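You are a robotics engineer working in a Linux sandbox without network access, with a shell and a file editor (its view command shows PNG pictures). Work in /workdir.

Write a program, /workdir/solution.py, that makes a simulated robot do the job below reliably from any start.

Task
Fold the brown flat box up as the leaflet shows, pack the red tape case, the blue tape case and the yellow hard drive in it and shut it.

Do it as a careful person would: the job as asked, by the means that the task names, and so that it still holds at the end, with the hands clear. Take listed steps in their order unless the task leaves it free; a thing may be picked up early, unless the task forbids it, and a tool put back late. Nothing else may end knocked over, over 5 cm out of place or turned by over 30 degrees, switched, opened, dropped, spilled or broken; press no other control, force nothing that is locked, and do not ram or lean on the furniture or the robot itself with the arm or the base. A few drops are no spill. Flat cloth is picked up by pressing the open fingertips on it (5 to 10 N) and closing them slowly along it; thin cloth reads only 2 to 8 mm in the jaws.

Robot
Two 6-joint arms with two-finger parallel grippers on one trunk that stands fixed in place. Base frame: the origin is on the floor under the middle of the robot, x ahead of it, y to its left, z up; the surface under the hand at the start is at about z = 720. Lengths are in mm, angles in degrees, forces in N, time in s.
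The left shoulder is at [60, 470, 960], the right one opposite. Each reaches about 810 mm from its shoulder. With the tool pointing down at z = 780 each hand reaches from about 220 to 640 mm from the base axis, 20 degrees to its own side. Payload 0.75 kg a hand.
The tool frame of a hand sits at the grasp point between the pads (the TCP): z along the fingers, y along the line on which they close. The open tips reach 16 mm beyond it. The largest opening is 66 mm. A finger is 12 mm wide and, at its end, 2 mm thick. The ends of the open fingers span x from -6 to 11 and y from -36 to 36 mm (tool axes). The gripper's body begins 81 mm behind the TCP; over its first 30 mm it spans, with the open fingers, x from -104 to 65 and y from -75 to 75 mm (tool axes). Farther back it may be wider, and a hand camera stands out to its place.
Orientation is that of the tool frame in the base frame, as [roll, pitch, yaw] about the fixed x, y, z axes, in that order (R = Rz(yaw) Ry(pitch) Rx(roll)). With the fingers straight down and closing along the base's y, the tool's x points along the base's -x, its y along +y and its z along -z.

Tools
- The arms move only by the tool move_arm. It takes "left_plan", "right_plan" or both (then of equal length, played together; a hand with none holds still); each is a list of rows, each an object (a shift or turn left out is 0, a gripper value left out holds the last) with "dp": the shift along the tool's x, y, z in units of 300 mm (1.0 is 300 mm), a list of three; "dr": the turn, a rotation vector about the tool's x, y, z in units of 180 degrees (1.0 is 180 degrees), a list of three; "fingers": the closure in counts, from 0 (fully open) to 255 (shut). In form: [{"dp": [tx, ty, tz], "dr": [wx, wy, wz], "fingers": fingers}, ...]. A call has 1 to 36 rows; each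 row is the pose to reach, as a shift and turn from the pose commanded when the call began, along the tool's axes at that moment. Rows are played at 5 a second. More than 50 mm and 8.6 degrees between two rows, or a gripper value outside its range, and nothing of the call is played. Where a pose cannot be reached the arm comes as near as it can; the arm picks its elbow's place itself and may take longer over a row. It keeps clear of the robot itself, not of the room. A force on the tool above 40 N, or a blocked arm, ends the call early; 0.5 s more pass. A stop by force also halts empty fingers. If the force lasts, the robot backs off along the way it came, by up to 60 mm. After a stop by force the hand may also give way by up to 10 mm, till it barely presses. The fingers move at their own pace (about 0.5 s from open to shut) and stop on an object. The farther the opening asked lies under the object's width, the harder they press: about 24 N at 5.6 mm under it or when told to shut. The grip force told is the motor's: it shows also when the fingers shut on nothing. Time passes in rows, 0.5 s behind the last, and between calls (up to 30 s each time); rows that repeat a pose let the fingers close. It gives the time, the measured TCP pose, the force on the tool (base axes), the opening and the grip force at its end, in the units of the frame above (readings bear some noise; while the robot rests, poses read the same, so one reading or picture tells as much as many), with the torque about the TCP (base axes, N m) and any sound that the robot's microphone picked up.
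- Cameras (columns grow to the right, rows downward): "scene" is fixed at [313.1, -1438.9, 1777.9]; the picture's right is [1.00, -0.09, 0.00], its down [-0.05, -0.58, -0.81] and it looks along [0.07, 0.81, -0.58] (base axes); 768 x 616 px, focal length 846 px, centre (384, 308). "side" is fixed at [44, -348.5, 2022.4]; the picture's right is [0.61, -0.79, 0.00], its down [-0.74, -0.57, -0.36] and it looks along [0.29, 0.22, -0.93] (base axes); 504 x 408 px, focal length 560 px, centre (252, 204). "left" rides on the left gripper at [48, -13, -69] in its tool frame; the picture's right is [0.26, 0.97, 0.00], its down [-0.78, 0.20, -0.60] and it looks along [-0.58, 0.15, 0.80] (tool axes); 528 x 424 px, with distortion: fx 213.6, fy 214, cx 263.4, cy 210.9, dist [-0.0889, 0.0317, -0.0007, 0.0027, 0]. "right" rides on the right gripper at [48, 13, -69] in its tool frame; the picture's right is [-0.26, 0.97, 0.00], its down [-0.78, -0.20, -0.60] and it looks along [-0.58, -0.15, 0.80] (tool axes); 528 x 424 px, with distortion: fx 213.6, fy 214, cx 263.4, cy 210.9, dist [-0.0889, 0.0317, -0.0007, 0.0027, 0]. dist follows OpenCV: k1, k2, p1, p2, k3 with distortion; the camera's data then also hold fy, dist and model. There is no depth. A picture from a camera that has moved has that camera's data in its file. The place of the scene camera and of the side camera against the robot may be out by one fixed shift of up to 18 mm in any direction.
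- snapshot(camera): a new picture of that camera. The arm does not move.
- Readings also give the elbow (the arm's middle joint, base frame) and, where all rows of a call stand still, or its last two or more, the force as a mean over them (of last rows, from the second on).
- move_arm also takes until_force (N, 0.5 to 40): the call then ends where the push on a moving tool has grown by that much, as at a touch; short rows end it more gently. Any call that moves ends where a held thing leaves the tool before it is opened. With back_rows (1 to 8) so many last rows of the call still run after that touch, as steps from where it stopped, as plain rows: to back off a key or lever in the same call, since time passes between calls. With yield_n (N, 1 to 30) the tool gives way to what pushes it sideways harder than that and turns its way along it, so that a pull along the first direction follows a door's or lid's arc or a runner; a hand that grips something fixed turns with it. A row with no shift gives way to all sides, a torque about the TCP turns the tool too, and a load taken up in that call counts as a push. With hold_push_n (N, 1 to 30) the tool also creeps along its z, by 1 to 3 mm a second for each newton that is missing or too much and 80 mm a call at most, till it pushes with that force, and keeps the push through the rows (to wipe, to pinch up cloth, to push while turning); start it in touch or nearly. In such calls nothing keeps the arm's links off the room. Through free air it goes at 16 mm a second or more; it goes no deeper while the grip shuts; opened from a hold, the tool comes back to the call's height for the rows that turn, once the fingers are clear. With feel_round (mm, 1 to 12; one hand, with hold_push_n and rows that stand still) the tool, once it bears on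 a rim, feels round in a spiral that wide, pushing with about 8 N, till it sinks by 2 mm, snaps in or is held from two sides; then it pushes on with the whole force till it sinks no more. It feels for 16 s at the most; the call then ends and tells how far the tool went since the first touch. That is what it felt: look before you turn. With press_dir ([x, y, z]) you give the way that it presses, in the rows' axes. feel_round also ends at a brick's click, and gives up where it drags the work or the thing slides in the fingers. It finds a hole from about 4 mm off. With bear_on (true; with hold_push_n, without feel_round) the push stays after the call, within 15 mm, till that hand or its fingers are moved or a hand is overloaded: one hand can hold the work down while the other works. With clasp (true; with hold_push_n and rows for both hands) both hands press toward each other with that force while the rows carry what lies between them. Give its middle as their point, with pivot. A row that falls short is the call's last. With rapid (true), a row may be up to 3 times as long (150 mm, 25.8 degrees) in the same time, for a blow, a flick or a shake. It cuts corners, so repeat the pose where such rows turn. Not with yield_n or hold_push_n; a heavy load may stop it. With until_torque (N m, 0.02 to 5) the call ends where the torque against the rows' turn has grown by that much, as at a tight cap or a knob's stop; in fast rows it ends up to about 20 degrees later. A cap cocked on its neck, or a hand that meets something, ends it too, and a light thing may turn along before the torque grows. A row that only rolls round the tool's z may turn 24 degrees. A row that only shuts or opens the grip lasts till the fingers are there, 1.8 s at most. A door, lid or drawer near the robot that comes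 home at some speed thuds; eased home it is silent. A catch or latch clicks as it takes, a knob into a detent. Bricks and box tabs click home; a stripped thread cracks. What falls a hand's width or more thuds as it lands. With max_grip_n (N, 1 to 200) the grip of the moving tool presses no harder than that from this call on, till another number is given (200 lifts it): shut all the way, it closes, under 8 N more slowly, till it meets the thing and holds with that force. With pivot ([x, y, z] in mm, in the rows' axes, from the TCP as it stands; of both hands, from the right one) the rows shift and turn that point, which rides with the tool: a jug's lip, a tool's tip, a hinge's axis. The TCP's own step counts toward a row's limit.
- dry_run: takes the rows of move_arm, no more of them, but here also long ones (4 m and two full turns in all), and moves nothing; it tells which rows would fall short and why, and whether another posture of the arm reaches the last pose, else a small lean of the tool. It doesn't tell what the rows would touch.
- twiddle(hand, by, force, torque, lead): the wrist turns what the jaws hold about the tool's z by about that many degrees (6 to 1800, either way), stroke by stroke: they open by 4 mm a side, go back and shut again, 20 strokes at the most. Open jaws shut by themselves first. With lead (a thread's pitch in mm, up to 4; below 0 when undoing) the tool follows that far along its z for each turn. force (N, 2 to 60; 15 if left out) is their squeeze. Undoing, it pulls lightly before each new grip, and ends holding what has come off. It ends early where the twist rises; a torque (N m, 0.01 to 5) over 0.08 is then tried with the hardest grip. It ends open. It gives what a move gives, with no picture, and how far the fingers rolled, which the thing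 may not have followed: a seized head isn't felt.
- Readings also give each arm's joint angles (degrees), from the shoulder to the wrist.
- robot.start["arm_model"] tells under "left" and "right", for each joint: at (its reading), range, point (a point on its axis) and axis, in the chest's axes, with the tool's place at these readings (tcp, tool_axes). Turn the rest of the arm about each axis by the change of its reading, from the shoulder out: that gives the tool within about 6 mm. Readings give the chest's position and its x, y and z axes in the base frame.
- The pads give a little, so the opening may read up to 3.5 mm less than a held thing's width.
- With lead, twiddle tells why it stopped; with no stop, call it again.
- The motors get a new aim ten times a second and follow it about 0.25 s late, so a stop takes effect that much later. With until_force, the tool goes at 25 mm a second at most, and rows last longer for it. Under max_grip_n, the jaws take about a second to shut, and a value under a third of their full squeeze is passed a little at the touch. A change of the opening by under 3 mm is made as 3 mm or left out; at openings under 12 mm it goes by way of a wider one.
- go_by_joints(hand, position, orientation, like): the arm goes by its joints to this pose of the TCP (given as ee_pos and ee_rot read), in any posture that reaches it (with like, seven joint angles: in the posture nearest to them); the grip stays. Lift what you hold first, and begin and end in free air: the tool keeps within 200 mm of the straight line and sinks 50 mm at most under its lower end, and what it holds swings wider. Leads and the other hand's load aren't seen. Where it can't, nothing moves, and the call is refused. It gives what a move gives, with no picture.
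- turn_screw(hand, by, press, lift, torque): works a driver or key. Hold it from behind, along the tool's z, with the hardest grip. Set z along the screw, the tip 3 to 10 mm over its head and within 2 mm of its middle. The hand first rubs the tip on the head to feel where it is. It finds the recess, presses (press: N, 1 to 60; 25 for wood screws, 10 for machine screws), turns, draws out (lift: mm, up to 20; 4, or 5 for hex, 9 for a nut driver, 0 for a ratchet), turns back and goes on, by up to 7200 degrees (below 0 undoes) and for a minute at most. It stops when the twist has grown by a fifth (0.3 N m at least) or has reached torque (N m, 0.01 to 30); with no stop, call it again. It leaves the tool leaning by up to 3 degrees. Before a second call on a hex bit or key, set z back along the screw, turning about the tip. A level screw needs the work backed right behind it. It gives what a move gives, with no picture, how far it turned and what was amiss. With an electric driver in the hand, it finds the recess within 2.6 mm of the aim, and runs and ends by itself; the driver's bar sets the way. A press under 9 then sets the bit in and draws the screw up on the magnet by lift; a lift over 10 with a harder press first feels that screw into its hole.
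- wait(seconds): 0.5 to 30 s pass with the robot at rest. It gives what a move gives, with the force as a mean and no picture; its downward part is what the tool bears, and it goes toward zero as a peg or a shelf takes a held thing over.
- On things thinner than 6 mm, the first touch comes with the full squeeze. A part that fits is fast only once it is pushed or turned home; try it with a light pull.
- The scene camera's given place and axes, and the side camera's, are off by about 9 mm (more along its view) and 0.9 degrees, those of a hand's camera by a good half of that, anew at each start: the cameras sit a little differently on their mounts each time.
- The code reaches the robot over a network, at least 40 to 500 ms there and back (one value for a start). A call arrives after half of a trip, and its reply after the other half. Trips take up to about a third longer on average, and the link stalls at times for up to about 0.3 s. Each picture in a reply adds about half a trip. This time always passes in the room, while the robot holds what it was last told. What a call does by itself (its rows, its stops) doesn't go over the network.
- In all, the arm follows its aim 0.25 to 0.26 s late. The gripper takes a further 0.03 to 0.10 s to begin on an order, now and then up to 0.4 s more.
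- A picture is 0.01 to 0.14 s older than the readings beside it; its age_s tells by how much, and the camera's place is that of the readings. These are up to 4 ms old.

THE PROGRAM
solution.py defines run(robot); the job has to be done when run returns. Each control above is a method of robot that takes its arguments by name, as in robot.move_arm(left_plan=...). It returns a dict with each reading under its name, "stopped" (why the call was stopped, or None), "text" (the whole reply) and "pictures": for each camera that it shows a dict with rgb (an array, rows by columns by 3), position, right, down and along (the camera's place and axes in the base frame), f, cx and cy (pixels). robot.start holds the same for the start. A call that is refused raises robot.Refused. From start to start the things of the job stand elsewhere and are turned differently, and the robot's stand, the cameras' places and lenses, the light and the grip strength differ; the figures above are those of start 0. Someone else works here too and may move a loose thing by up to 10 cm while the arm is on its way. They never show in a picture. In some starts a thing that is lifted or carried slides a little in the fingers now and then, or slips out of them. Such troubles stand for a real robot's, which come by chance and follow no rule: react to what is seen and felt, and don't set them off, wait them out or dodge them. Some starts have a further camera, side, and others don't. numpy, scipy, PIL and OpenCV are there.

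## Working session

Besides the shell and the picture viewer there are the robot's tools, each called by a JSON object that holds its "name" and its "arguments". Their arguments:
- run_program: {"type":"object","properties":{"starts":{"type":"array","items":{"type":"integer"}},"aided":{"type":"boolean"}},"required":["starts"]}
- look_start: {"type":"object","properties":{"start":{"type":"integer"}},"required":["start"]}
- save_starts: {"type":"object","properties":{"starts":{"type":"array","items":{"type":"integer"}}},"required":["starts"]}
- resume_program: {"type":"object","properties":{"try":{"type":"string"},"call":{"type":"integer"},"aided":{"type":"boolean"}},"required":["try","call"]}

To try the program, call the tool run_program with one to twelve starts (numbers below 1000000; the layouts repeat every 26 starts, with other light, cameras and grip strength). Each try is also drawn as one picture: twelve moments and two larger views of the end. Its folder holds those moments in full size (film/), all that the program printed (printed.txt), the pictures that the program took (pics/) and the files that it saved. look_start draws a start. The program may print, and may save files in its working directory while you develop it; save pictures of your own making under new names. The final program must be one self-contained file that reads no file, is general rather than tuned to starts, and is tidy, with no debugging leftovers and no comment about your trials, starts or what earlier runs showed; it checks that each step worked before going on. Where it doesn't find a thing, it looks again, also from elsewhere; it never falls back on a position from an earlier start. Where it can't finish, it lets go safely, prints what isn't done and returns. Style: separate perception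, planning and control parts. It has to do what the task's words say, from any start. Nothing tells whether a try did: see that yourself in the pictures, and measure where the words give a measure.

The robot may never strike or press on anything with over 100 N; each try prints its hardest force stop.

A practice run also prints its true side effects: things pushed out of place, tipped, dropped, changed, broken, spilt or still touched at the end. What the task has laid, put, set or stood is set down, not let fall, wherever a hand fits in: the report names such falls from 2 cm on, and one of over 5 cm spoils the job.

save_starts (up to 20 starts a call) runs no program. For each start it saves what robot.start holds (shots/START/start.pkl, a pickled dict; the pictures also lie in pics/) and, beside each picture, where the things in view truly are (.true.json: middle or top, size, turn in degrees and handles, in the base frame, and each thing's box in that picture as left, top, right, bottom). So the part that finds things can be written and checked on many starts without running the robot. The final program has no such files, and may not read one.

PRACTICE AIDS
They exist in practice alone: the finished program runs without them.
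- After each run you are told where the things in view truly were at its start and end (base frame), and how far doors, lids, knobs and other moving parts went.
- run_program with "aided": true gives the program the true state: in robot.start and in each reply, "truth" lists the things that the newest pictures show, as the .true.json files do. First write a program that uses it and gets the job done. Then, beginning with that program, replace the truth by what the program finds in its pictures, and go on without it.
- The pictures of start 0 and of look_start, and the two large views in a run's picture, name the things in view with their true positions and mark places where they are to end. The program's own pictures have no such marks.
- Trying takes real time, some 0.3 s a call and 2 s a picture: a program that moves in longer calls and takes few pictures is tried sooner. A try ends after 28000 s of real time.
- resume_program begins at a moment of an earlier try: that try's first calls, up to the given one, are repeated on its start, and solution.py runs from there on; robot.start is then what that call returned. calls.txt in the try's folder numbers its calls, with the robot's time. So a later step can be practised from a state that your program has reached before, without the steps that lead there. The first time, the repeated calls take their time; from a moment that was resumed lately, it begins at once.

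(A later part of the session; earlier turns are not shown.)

View /workdir/viz/scenes0.png

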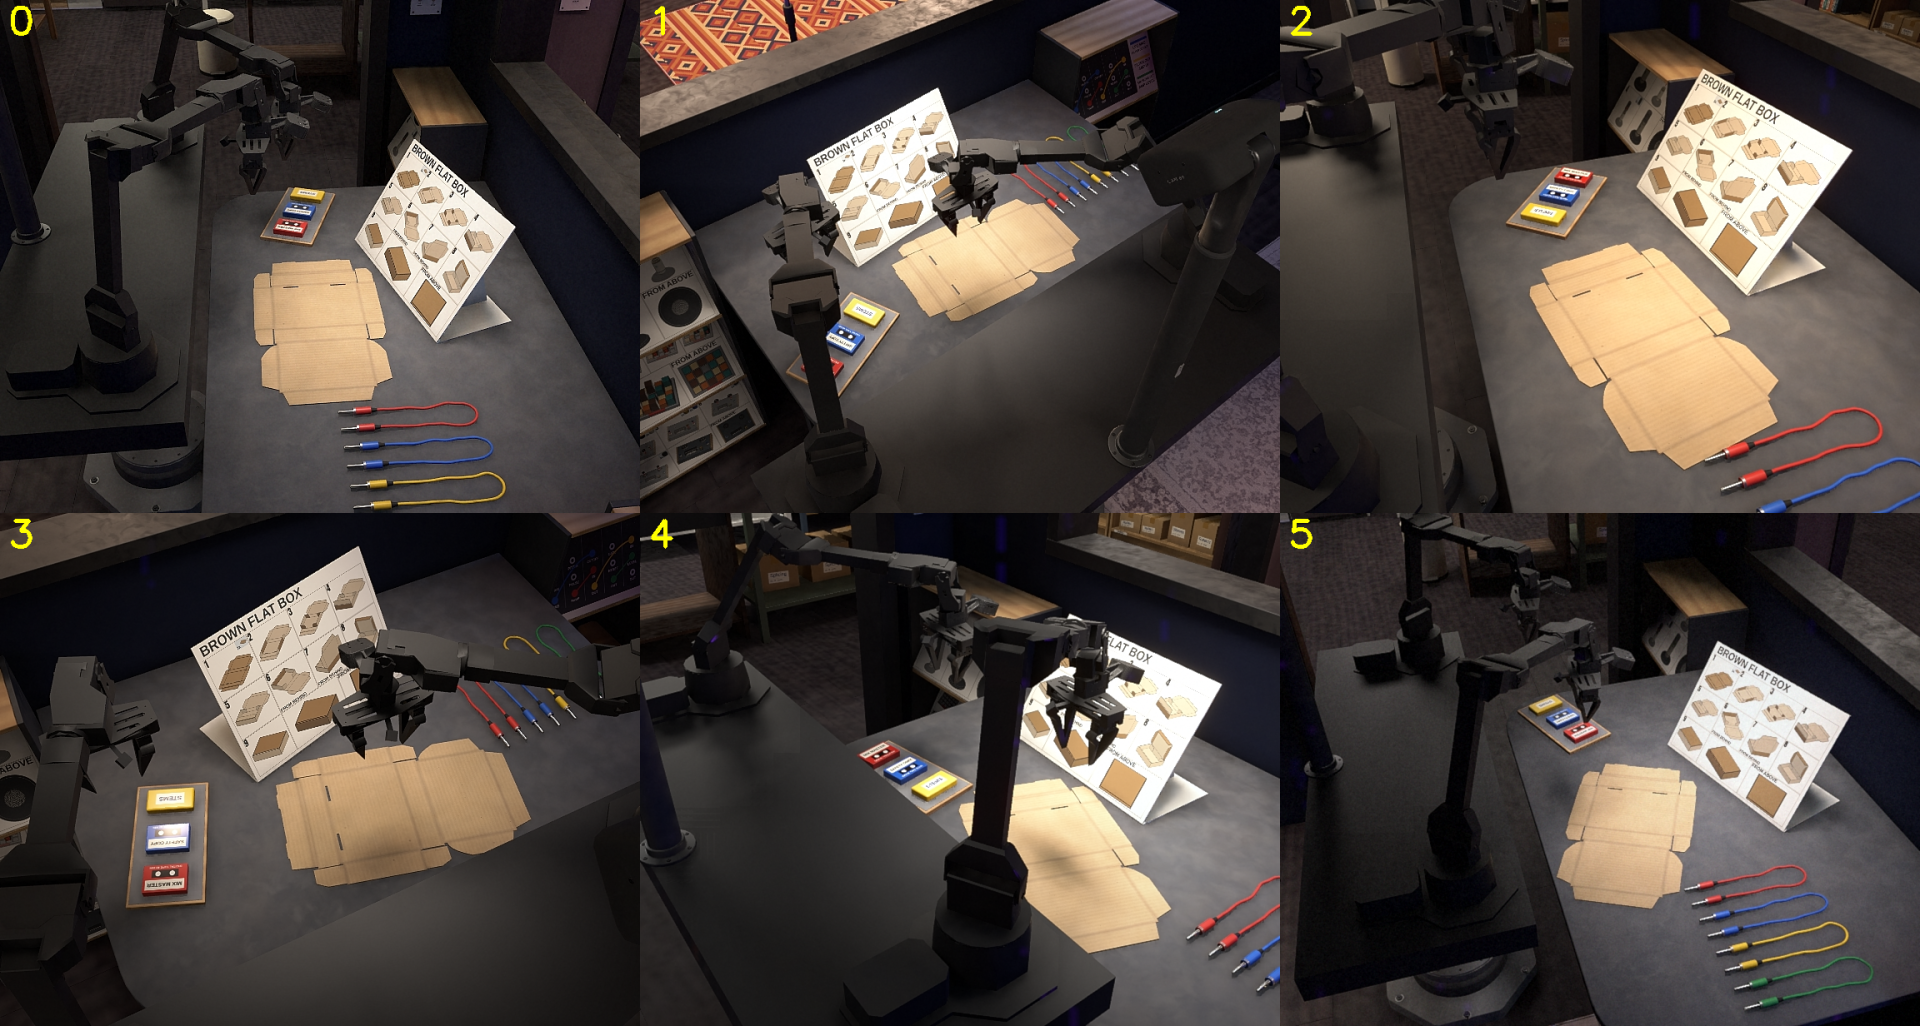

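View /workdir/viz/scenes1.png

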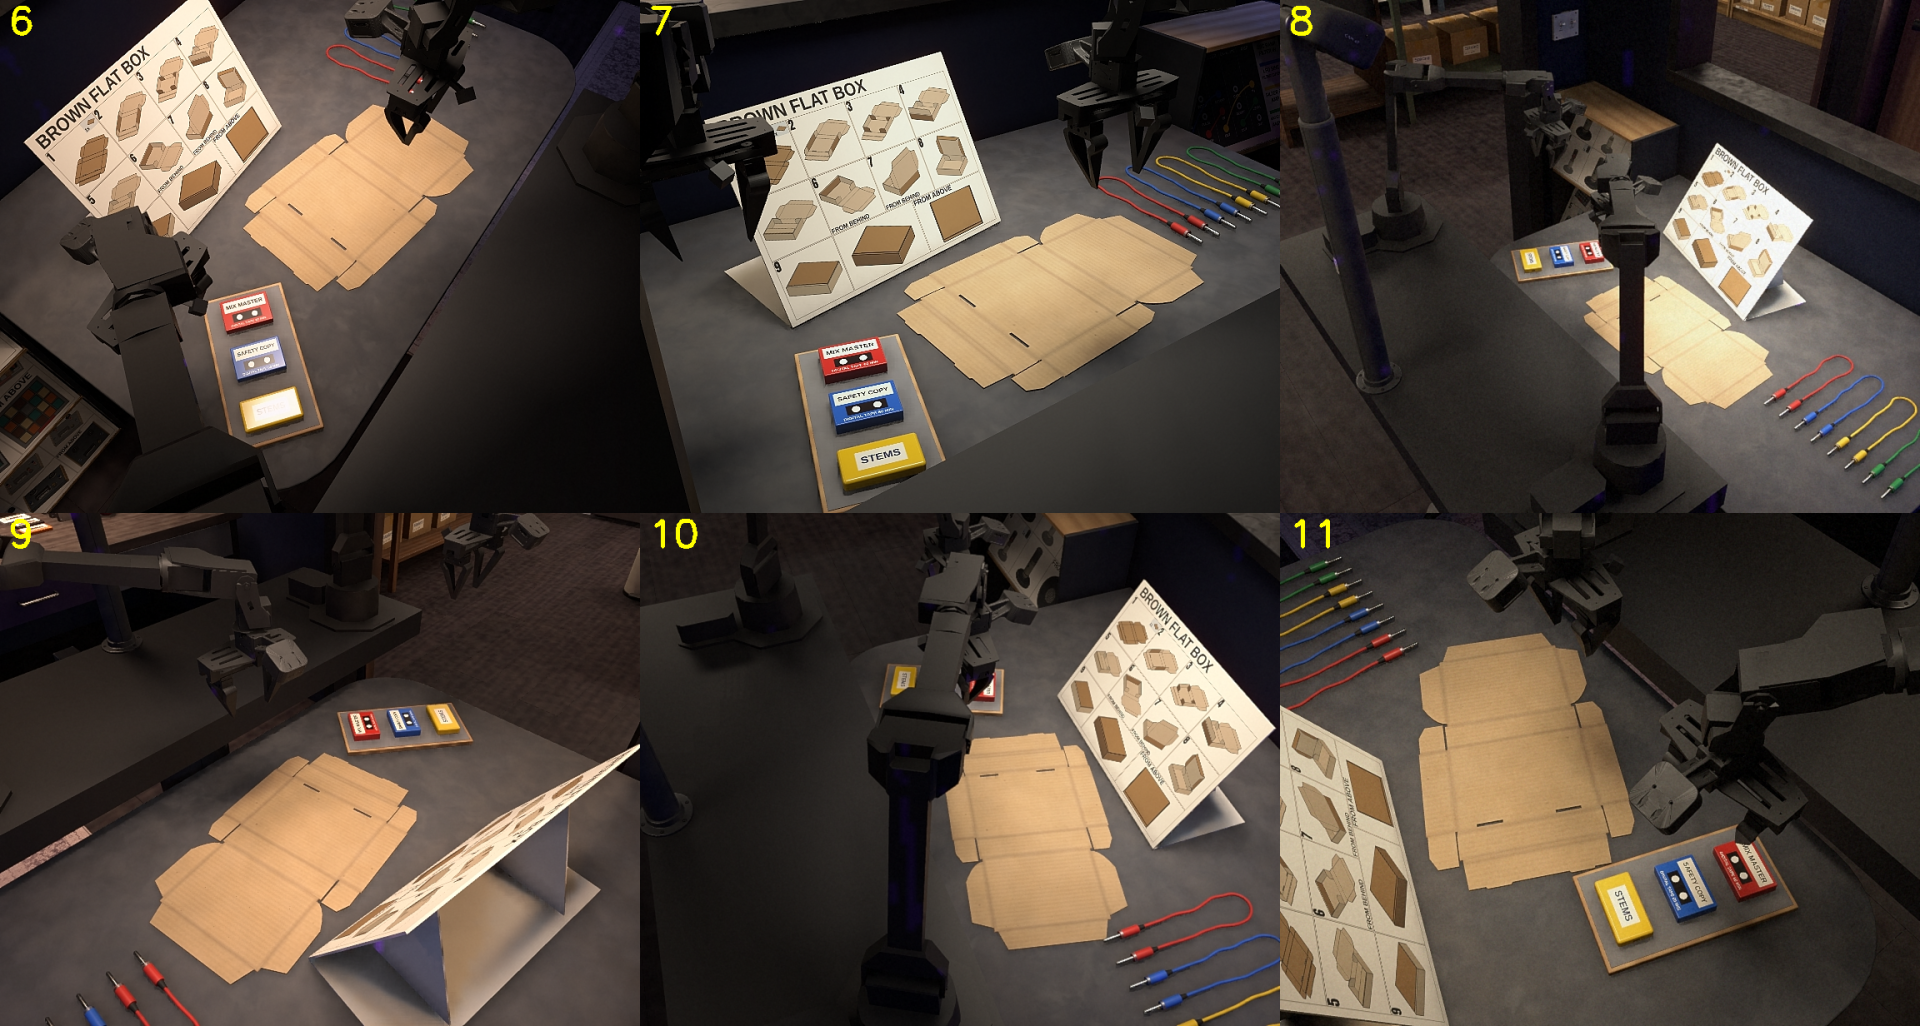

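View /workdir/viz/scenes2.png

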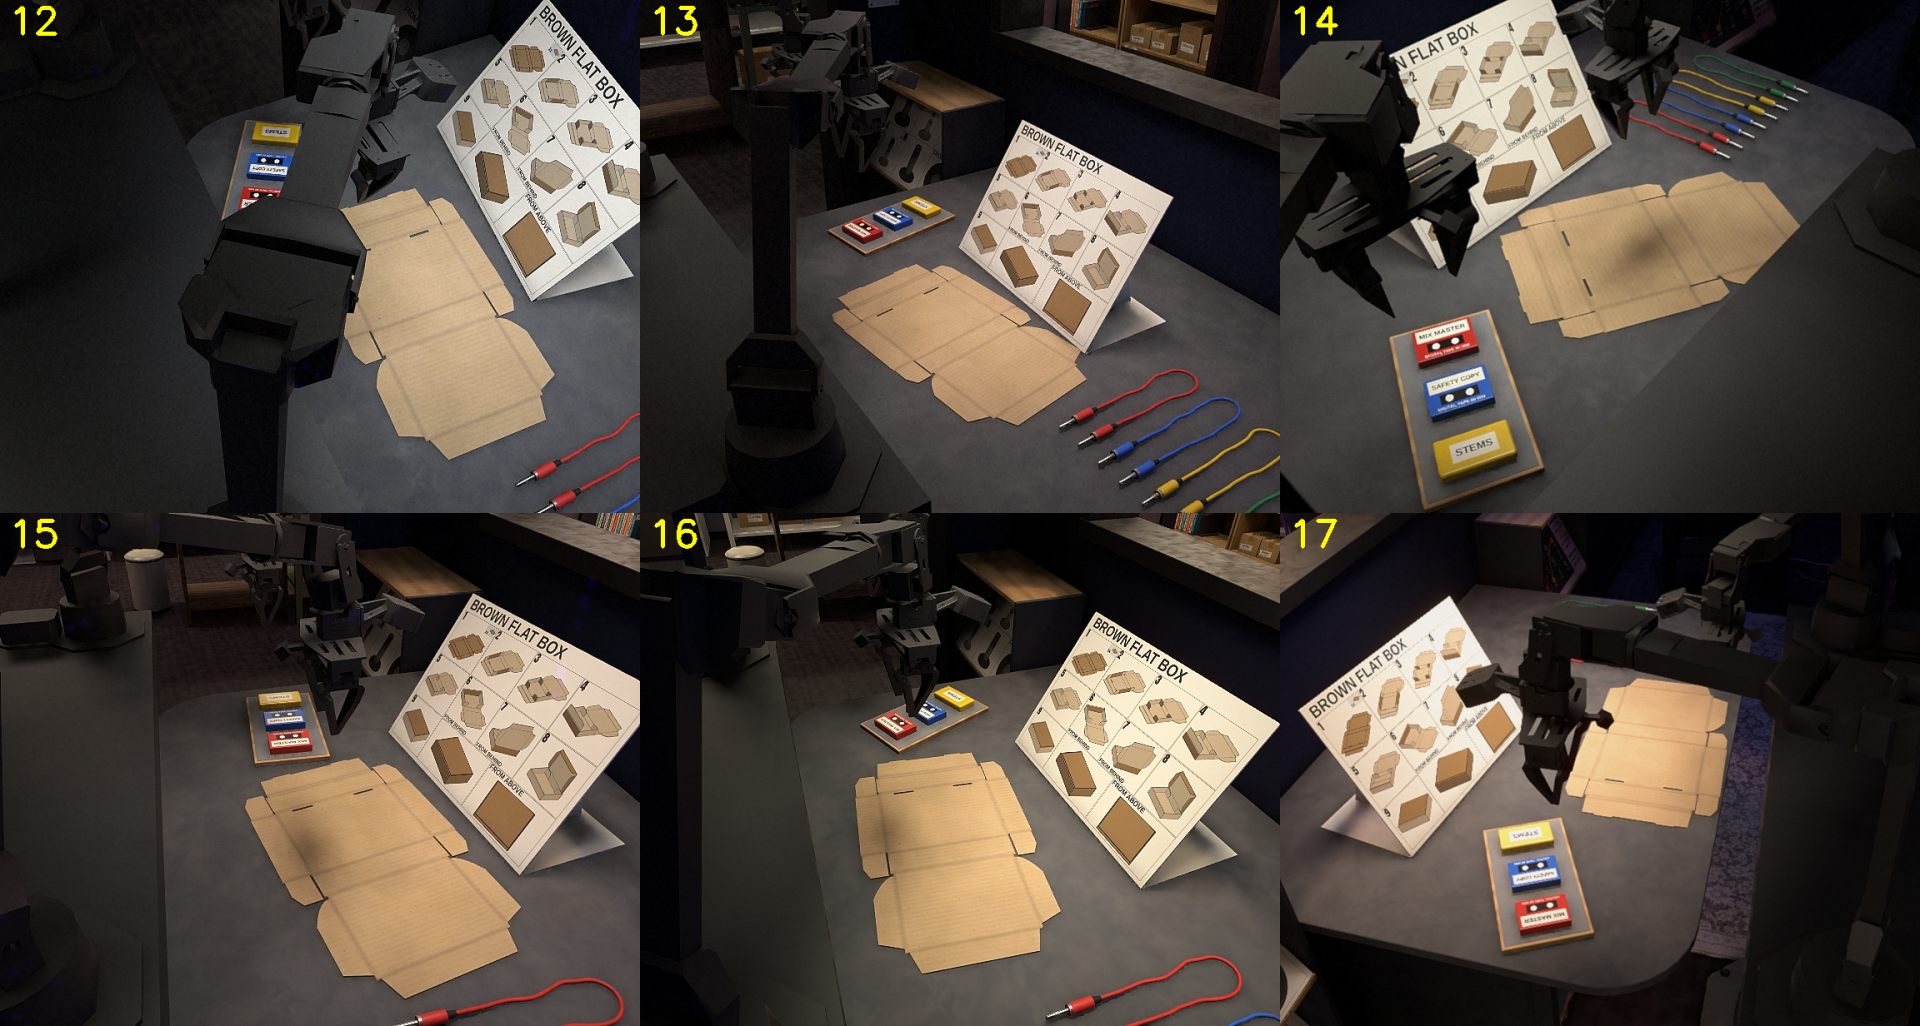

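View /workdir/viz/scenes3.png

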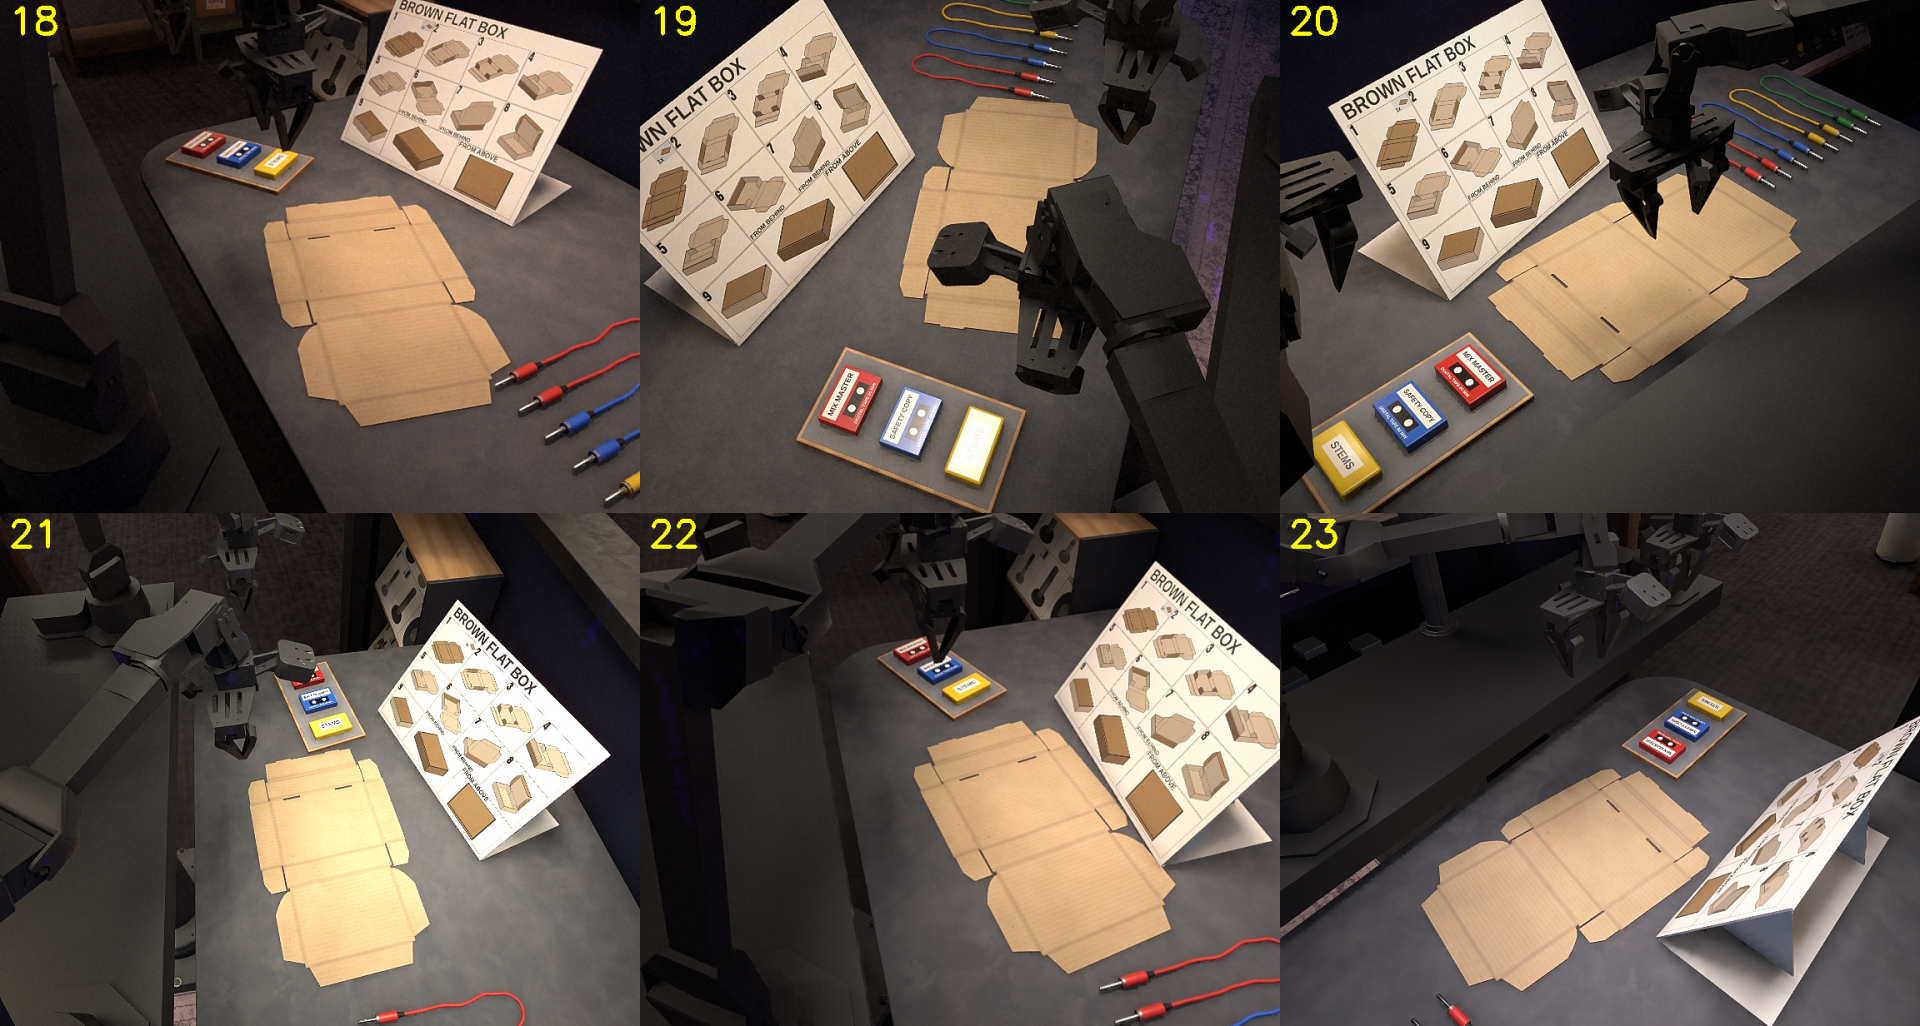

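```bash
cd /workdir; python3 -c "
import pickle,json,numpy as np,cv2
d=pickle.load(open('shots/20/start.pkl','rb'))
im=d['pictures']['scene']['rgb']
s=768/640
src=np.float32([[1328-1280,106],[1577-1280,-5],[1620-1280,185],[1451-1280,299]])*s
dst=np.float32([[0,0],[1400,0],[1400,1000],[0,1000]])
H=cv2.getPerspectiveTransform(src,dst)
cv2.imwrite('viz/leaf.png',cv2.warpPerspective(im,H,(1400,1000),flags=cv2.INTER_CUBIC)[:,:,::-1])
T={}
for s in range(26):
    d=pickle.load(open(f'shots/{s}/start.pkl','rb'))
    T0={}
    for c in d['pictures']:
        for t in json.load(open(f'shots/{s}/pics/000_{c}.true.json'))['things']: T0[t['name']]=t
    b=T0['brown flat box']
    for n,t in T0.items():
        if 'pivot' in t:
            # yaw from the ear pivots
            T.setdefault(n,[]).append((b,t))
for n,L in T.items():
    P=[];C=[];Hh=[];A=[]
    for b,t in L:
        a=np.radians(b['yaw']);R=np.array([[np.cos(a),-np.sin(a),0],[np.sin(a),np.cos(a),0],[0,0,1]])
        P.append(R.T@(np.array(t['pivot'])-b['centre']));C.append(R.T@(np.array(t['centre'])-b['centre']));A.append(R.T@t['axis'])
        if 'handles' in t: Hh.append(R.T@(np.array(t['handles'][0])-b['centre']))
    print(n,len(L),'piv',np.mean(P,0).round(1),'cen',np.mean(C,0).round(1),'ax',np.mean(A,0).round(1),'h',np.mean(Hh,0).round(1) if Hh else None,L[0][1]['shut_open'])
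"
```

```text
brown flat box inner wall 24 piv [ 1.000e-01 -1.263e+02  0.000e+00] cen [ 1.000e-01 -1.474e+02  0.000e+00] ax [-1. -0.  0.] h [   0.2 -160.7    0. ] [90.0, 0.0]
brown flat box wall top 25 piv [  -0.  -119.4    0. ] cen [  -0.  -123.1    0. ] ax [-1. -0.  0.] h None [90.0, 0.0]
brown flat box right side 26 piv [101.4   0.2   0. ] cen [123.2   0.2   0. ] ax [ 0. -1.  0.] h None [90.0, 0.0]
brown flat box front wall 26 piv [  0.  -76.6   0. ] cen [  0.1 -98.1   0. ] ax [-1. -0.  0.] h None [90.0, 0.0]
brown flat box right front ear 24 piv [123.8 -73.    0. ] cen [ 123.1 -100.2    0. ] ax [-1. -0.  0.] h [ 118.9 -121.     0. ] [90.0, 0.0]
brown flat box right back ear 26 piv [123.8  73.3   0. ] cen [122.8  97.7   0. ] ax [1. 0. 0.] h [118.7 115.8   0. ] [90.0, 0.0]
brown flat box back wall 26 piv [-0.1 76.7  0. ] cen [-0.1 98.4  0. ] ax [1. 0. 0.] h None [90.0, 0.0]
brown flat box left front ear 11 piv [-123.7  -73.3    0. ] cen [-122.9 -100.4    0. ] ax [-1. -0.  0.] h [-114.1 -121.2    0. ] [90.0, 0.0]
brown flat box right lid wing 21 piv [ 96.8 191.5   0. ] cen [113.2 194.2   0. ] ax [-0. -1.  0.] h [123.9 203.8   0. ] [90.0, 0.0]
brown flat box left side 26 piv [-101.6   -0.     0. ] cen [-123.2    0.2    0. ] ax [-0.  1.  0.] h None [90.0, 0.0]
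brown flat box left back ear 7 piv [-123.8   73.3    0. ] cen [-123.    97.7    0. ] ax [1. 0. 0.] h [-114.4  115.5    0. ] [90.0, 0.0]
brown flat box lid 16 piv [-1.000e-01  1.196e+02  0.000e+00] cen [  0.  191.5   0. ] ax [ 1. -0.  0.] h None [90.0, 0.0]
brown flat box left lid wing 2 piv [-97.3 191.1   0. ] cen [-113.5  193.9    0. ] ax [0. 1. 0.] h [-124.8  203.4    0. ] [90.0, 0.0]
```

View /workdir/viz/leaf.png

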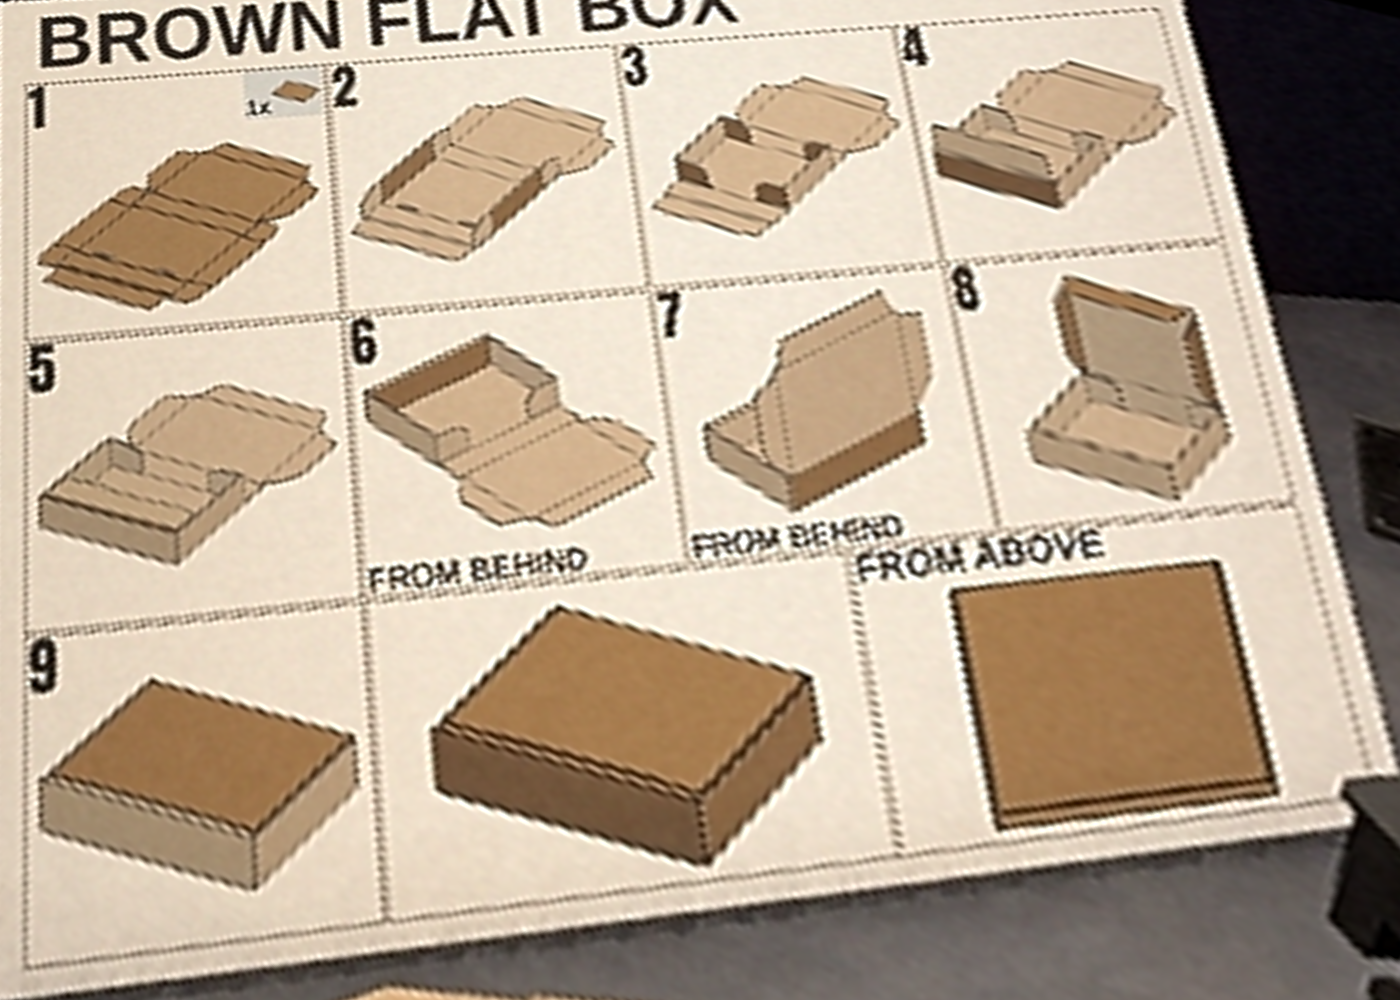

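```bash
cd /workdir; cat > solution.py <<'EOF'
import numpy as np, time, os, sys
from scipy.spatial.transform import Rotation as Rot
def run(robot):
    print(os.getcwd(), os.listdir('.'), sys.version)
    print([a for a in dir(robot) if not a.startswith('_')])
    s=robot.start
    print(s.keys())
    print([t['name'] for t in s['truth']] if isinstance(s['truth'],list) else s['truth'])
    t0=time.time()
    r=robot.move_arm(right_plan=[{"dp":[0,0,0.1*k/3]} for k in range(1,10)])
    print(time.time()-t0, r['text'], r.keys(), type(r['pictures']), list(r['pictures']))
    t0=time.time()
    r=robot.move_arm(right_plan=[{"dp":[0,0,0],"fingers":255} for k in range(1,4)])
    print(time.time()-t0, r['text'])
    t0=time.time()
    r=robot.snapshot(camera='right')
    print(time.time()-t0, r['text'], r.keys())
    t0=time.time()
    r=robot.dry_run(right_plan=[{"dp":[-2,0,0]}])
    print(time.time()-t0, r)
    t0=time.time()
    r=robot.move_arm(right_plan=[{"dp":[-0.02*k,0,0.035*k]} for k in range(1,16)],until_force=6)
    print(time.time()-t0, r['text'],r['stopped'])
    r=robot.wait(seconds=1)
    print(r['text'])
    r=robot.move_arm(right_plan=[{"dp":[0,0,0]} for k in range(1,4)])
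    print(r['text'])
    r=robot.move_arm(right_plan=[{"dp":[0,0,-0.1]} for k in range(1,4)])
    print(r['text'])
    r=robot.snapshot(camera='scene')
    for t in r['truth'] if isinstance(r['truth'],list) else r['truth']['things']: print(t)
EOF
```

```text
(no output)
```

{"name": "run_program", "arguments": {"starts": [20], "aided": true}}

```text
start 20: the program ran to its end; ended at 11 s after 9 calls; force stops 0; side effects: none; picture: runs/003_start20/film.png
truly, at the start (base frame, mm): brown flat box middle [404.0, -31.0, 721.0], turned -179.0 degrees; red tape case middle [379.0, 234.0, 740.0], turned -177.0 degrees; brown flat box inside top [404.0, -33.0, 723.0], turned -179.0 degrees; blue tape case middle [374.0, 319.0, 740.0], turned -177.0 degrees; yellow hard drive middle [369.0, 404.0, 740.0], turned -177.0 degrees; brown flat box right side middle [281.0, -34.0, 721.0], turned to 0.0 degrees (shut 90.0, open 0.0); brown flat box right front ear middle [279.0, 67.0, 721.0], turned to -0.0 degrees (shut 90.0, open 0.0); brown flat box right back ear middle [283.0, -131.0, 721.0], turned to 0.0 degrees (shut 90.0, open 0.0); brown flat box front wall middle [402.0, 67.0, 721.0], turned to -0.0 degrees (shut 90.0, open 0.0); brown flat box wall top middle [402.0, 92.0, 721.0], turned to -0.0 degrees (shut 90.0, open 0.0); brown flat box back wall middle [406.0, -130.0, 721.0], turned to -0.0 degrees (shut 90.0, open 0.0); brown flat box inner wall middle [401.0, 116.0, 721.0], turned to 0.0 degrees (shut 90.0, open 0.0); small work board middle [374.0, 319.0, 726.0], turned -177.0 degrees; brown flat box right lid wing middle [295.0, -228.0, 721.0], turned to 0.0 degrees (shut 90.0, open 0.0); brown flat box left side middle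 [527.0, -29.0, 721.0], turned to 0.0 degrees (shut 90.0, open 0.0); brown flat box lid middle [408.0, -223.0, 721.0], turned to 0.0 degrees (shut 90.0, open 0.0)
truly, at the end (base frame, mm): brown flat box middle [404.0, -31.0, 721.0], turned -179.0 degrees; red tape case middle [379.0, 234.0, 740.0], turned -177.0 degrees; brown flat box inside top [404.0, -33.0, 723.0], turned -179.0 degrees; blue tape case middle [374.0, 319.0, 740.0], turned -177.0 degrees; yellow hard drive middle [369.0, 404.0, 740.0], turned -177.0 degrees; brown flat box right side middle [281.0, -34.0, 721.0], turned to 0.0 degrees (shut 90.0, open 0.0); brown flat box right front ear middle [279.0, 67.0, 721.0], turned to -0.0 degrees (shut 90.0, open 0.0); brown flat box right back ear middle [283.0, -131.0, 721.0], turned to 0.0 degrees (shut 90.0, open 0.0); brown flat box front wall middle [402.0, 67.0, 721.0], turned to -0.0 degrees (shut 90.0, open 0.0); brown flat box wall top middle [402.0, 92.0, 721.0], turned to -0.0 degrees (shut 90.0, open 0.0); brown flat box back wall middle [406.0, -130.0, 721.0], turned to -0.0 degrees (shut 90.0, open 0.0); brown flat box inner wall middle [401.0, 116.0, 721.0], turned to 0.0 degrees (shut 90.0, open 0.0); brown flat box right lid wing middle [295.0, -228.0, 721.0], turned to 0.0 degrees (shut 90.0, open 0.0); brown flat box left side middle [527.0, -29.0, 721.0], turned to 0.0 degrees (shut 90.0, open 0.0); brown flat box lid middle [408.0, -223.0, 721.0], turned to 0.0 degrees (shut 90.0, open 0.0); brown flat box left front ear middle [525.0, 71.0, 721.0], turned to -0.0 degrees (shut 90.0, open 0.0)
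truly, parts that move: brown flat box right side turns from 90 (shut) to 0 (open) degrees: 0 at the start, 0 to 0 on the way, 0 at the end; brown flat box right front ear turns from 90 (shut) to 0 (open) degrees: -0 at the start, -0 to -0 on the way, -0 at the end; brown flat box right back ear turns from 90 (shut) to 0 (open) degrees: 0 at the start, 0 to 0 on the way, 0 at the end; brown flat box front wall turns from 90 (shut) to 0 (open) degrees: -0 at the start, -0 to -0 on the way, -0 at the end; brown flat box wall top turns from 90 (shut) to 0 (open) degrees: -0 at the start, -0 to -0 on the way, -0 at the end; brown flat box back wall turns from 90 (shut) to 0 (open) degrees: -0 at the start, -0 to -0 on the way, -0 at the end; brown flat box inner wall turns from 90 (shut) to 0 (open) degrees: 0 at the start, 0 to 0 on the way, 0 at the end; brown flat box right lid wing turns from 90 (shut) to 0 (open) degrees: 0 at the start, 0 to 0 on the way, 0 at the end
, 'centre': [374.0, 319.0, 740.0], 'size': [79.0, 54.0, 16.0], 'yaw': -177.0, 'tilt': 0, 'foot_top_z': [732.0, 748.0]}
{'name': 'yellow hard drive', 'centre': [369.0, 404.0, 740.0], 'size': [90.0, 48.0, 16.0], 'yaw': -177.0, 'tilt': 0, 'foot_top_z': [732.0, 748.0]}
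{'name': 'brown flat box right side', 'centre': [281.0, -34.0, 721.0], 'moves': 'turns', 'axis': [-0.02, 1.0, 0.0], 'pivot': [303.0, -33.0, 721.0], 'now': 0.0, 'shut_open': [90.0, 0.0]}
{'name': 'brown flat box right front ear', 'centre': [279.0, 67.0, 721.0], 'handles': [[283.0, 87.0, 721.0]], 'moves': 'turns', 'axis': [1.0, 0.02, 0.0], 'pivot': [279.0, 39.0, 721.0], 'now': -0.0, 'shut_open': [90.0, 0.0]}
{'name': 'brown flat box right back ear', 'centre': [283.0, -131.0, 721.0], 'handles': [[288.0, -149.0, 721.0]], 'moves': 'turns', 'axis': [-1.0, -0.02, 0.0], 'pivot': [282.0, -107.0, 721.0], 'now': 0.0, 'shut_open': [90.0, 0.0]}
{'name': 'brown flat box front wall', 'centre': [402.0, 67.0, 721.0], 'moves': 'turns', 'axis': [1.0, 0.02, 0.0], 'pivot': [403.0, 45.0, 721.0], 'now': -0.0, 'shut_open': [90.0, 0.0]}
{'name': 'brown flat box wall top', 'centre': [402.0, 92.0, 721.0], 'moves': 'turns', 'axis': [1.0, 0.02, 0.0], 'pivot': [402.0, 88.0, 721.0], 'now': -0.0, 'shut_open': [90.0, 0.0]}
{'name': 'brown flat box back wall', 'centre': [406.0, -130.0, 721.0], 'moves': 'turns', 'axis': [-1.0, -0.02, 0.0], 'pivot': [406.0, -108.0, 721.0], 'now': -0.0, 'shut_open': [90.0, 0.0]}
{'name': 'brown flat box inner wall', 'centre': [401.0, 116.0, 721.0], 'handles': [[401.0, 129.0, 721.0]], 'moves': 'turns', 'axis': [1.0, 0.02, 0.0], 'pivot': [402.0, 95.0, 721.0], 'now': 0.0, 'shut_open': [90.0, 0.0]}
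{'name': 'brown flat box right lid wing', 'centre': [295.0, -228.0, 721.0], 'handles': [[284.0, -237.0, 721.0]], 'moves': 'turns', 'axis': [-0.02, 1.0, 0.0], 'pivot': [311.0, -225.0, 721.0], 'now': 0.0, 'shut_open': [90.0, 0.0]}
{'name': 'brown flat box left side', 'centre': [527.0, -29.0, 721.0], 'moves': 'turns', 'axis': [0.02, -1.0, 0.0], 'pivot': [506.0, -30.0, 721.0], 'now': 0.0, 'shut_open': [90.0, 0.0]}
{'name': 'brown flat box lid', 'centre': [408.0, -223.0, 721.0], 'moves': 'turns', 'axis': [-1.0, -0.02, 0.0], 'pivot': [406.0, -151.0, 721.0], 'now': 0.0, 'shut_open': [90.0, 0.0]}
{'name': 'brown flat box left front ear', 'centre': [525.0, 71.0, 721.0], 'handles': [[516.0, 92.0, 721.0]], 'moves': 'turns', 'axis': [1.0, 0.02, 0.0], 'pivot': [526.0, 44.0, 721.0], 'now': -0.0, 'shut_open': [90.0, 0.0]}
```

```bash
cd /workdir; ls -R runs | head -40; cat runs/003_start20/calls.txt; head -c 9000 runs/003_start20/printed.txt | grep -v "^chest\|^left_\|name.*centre"
```

```text
runs:
003_start20

runs/003_start20:
calls.txt
film
film.png
pics
printed.txt
solution.py

runs/003_start20/film:
00_0s.png
01_0s.png
02_6s.png
03_6s.png
04_6s.png
05_6s.png
06_10s.png
07_10s.png
08_10s.png
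09_10s.png
10_11s.png
11_11s.png

runs/003_start20/pics:
000_left.json
000_left.png
000_right.json
000_right.png
000_scene.json
000_scene.png
000_side.json
000_side.png
003_right.json
003_right.png
010_scene.json
010_scene.png
1 2.4 s move_arm
2 4.0 s move_arm
3 4.1 s snapshot
4 4.2 s dry_run
5 6.4 s move_arm
6 8.0 s wait
7 9.2 s move_arm
8 10.4 s move_arm
9 10.5 s snapshot
/workdir/runs/003_start20 ['.link', 'solution.py', 'printed.txt', 'pics'] 3.13.15 (main, Aug  5 2026, 12:25:43) [GCC 15.3.0]
['Refused', 'start']
dict_keys(['stopped', 'text', 't', 'left_ee_pos', 'left_ee_rot', 'left_contact_force', 'left_torque', 'left_finger_gap', 'left_grasp_force', 'left_joint angles', 'left_elbow', 'right_ee_pos', 'right_ee_rot', 'right_contact_force', 'right_torque', 'right_finger_gap', 'right_grasp_force', 'right_joint angles', 'right_elbow', 'chest position', 'chest axes', 'truth', 'pictures', 'arm_model'])
['brown flat box', 'red tape case', 'brown flat box inside', 'blue tape case', 'yellow hard drive', 'brown flat box right side', 'brown flat box right front ear', 'brown flat box right back ear', 'brown flat box front wall', 'brown flat box wall top', 'brown flat box back wall', 'brown flat box inner wall', 'small work board', 'brown flat box right lid wing', 'brown flat box left side', 'brown flat box lid']
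1.7160189151763916 t: 2.4
right_ee_pos: [290.4, -4.6, 847.5]
right_ee_rot: [179.7, 0.1, -180.0]
right_contact_force: [1.1, 1.0, 2.5]
right_torque: [-0.08, 0.03, 0.01]
right_finger_gap: 66.0
right_grasp_force: 0.0
right_joint angles: [63.6, 39.7, 0.0, 70.8, 0.1, 69.2, 63.6]
right_elbow: [164.9, -257.1, 1153.1]
right joints allow a turn about the tool's z of: [110.0, -230.0]
1.0763800144195557 t: 4.0
right_ee_pos: [290.3, -5.0, 845.7]
right_ee_rot: [179.8, 0.1, -180.0]
right_contact_force: [0.9, 0.7, 2.0]
right_mean force: [0.81, 1.07, 1.56]
right_torque: [-0.06, 0.06, -0.01]
right_finger_gap: 0.0
right_grasp_force: 15.9
right_joint angles: [63.7, 39.8, 0.0, 71.1, 0.1, 68.9, 63.6]
right_elbow: [164.9, -257.1, 1153.1]
right joints allow a turn about the tool's z of: [110.0, -230.0]
0.6786015033721924 taken dict_keys(['stopped', 'text', 'taken', 'truth', 'pictures'])
1.4885544776916504 t: 6.4
right_ee_pos: [299.4, -9.9, 814.1]
right_ee_rot: [-179.0, -0.5, -180.0]
right_contact_force: [-0.5, -1.1, -0.8]
right_torque: [0.12, -0.04, 0.0]
right_finger_gap: 0.0
right_grasp_force: 16.3
right_joint angles: [62.5, 43.3, 0.0, 71.0, 0.0, 66.7, 62.5]
right_elbow: [175.0, -249.0, 1136.9]
right joints allow a turn about the tool's z of: [110.0, -230.0]
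stopped in row 3 (right hand): the force on the tool changed by as much as was asked; the commanded pose now lies on the row's line, as far along as the tool got stopped in row 3 (right hand): the force on the tool changed by as much as was asked; the commanded pose now lies on the row's line, as far along as the tool got
t: 8.0
right_ee_pos: [298.9, -9.3, 814.4]
right_ee_rot: [-179.1, -0.5, 179.9]
right_contact_force: [-0.9, -1.3, -1.0]
right_mean force: [-0.33, -1.26, -0.63]
right_torque: [0.05, -0.03, 0.03]
right_finger_gap: 0.0
right_grasp_force: 16.3
right_joint angles: [62.6, 43.3, 0.0, 71.0, 0.0, 66.8, 62.6]
right_elbow: [175.0, -248.9, 1138.0]
t: 9.2
right_ee_pos: [298.8, -9.3, 814.5]
right_ee_rot: [-179.1, -0.5, -180.0]
right_contact_force: [1.4, 2.1, -0.1]
right_mean force: [0.86, 1.74, -0.34]
right_torque: [-0.01, 0.01, 0.01]
right_finger_gap: 0.0
right_grasp_force: 15.4
right_joint angles: [62.6, 43.3, 0.0, 71.0, 0.0, 66.8, 62.6]
right_elbow: [175.0, -248.9, 1138.0]
right joints allow a turn about the tool's z of: [110.0, -230.0]
```

```bash
cd /workdir; tail -n +58 runs/003_start20/printed.txt | grep -v "^chest\|^left_\|name.*centre" | tail -32; python3 -c "
import cv2,numpy as np
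a=cv2.imread('runs/003_start20/pics/003_right.png');b=cv2.imread('runs/003_start20/pics/000_right.png')
g=lambda x:(255*(x/255.)**0.6).astype('uint8')
cv2.imwrite('viz/a.png',cv2.resize(np.hstack([g(a),g(b)]),None,fx=1.4,fy=1.4,interpolation=cv2.INTER_CUBIC))
print(cv2.imread('runs/003_start20/film/05_6s.png').shape,cv2.imread('runs/003_start20/film.png').shape)"
```

```text
right_ee_pos: [298.9, -9.3, 814.4]
right_ee_rot: [-179.1, -0.5, 179.9]
right_contact_force: [-0.9, -1.3, -1.0]
right_mean force: [-0.33, -1.26, -0.63]
right_torque: [0.05, -0.03, 0.03]
right_finger_gap: 0.0
right_grasp_force: 16.3
right_joint angles: [62.6, 43.3, 0.0, 71.0, 0.0, 66.8, 62.6]
right_elbow: [175.0, -248.9, 1138.0]
t: 9.2
right_ee_pos: [298.8, -9.3, 814.5]
right_ee_rot: [-179.1, -0.5, -180.0]
right_contact_force: [1.4, 2.1, -0.1]
right_mean force: [0.86, 1.74, -0.34]
right_torque: [-0.01, 0.01, 0.01]
right_finger_gap: 0.0
right_grasp_force: 15.4
right_joint angles: [62.6, 43.3, 0.0, 71.0, 0.0, 66.8, 62.6]
right_elbow: [175.0, -248.9, 1138.0]
right joints allow a turn about the tool's z of: [110.0, -230.0]
t: 10.4
right_ee_pos: [295.0, -12.8, 832.0]
right_ee_rot: [-177.7, -1.2, 179.9]
right_contact_force: [-0.2, -0.2, -2.4]
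right_mean force: [-0.31, -1.05, -2.44]
right_torque: [0.1, -0.03, -0.01]
right_finger_gap: 0.0
right_grasp_force: 16.0
right_joint angles: [62.8, 41.9, 0.0, 70.1, 0.0, 70.6, 62.8]
right_elbow: [171.9, -252.2, 1143.9]
right joints allow a turn about the tool's z of: [110.0, -230.0]
{'name': 'brown flat box inside', 'top': [404.0, -33.0, 723.0], 'size': [176.0, 116.0], 'yaw': -179.0}
(400, 640, 3) (1000, 1280, 3)
```

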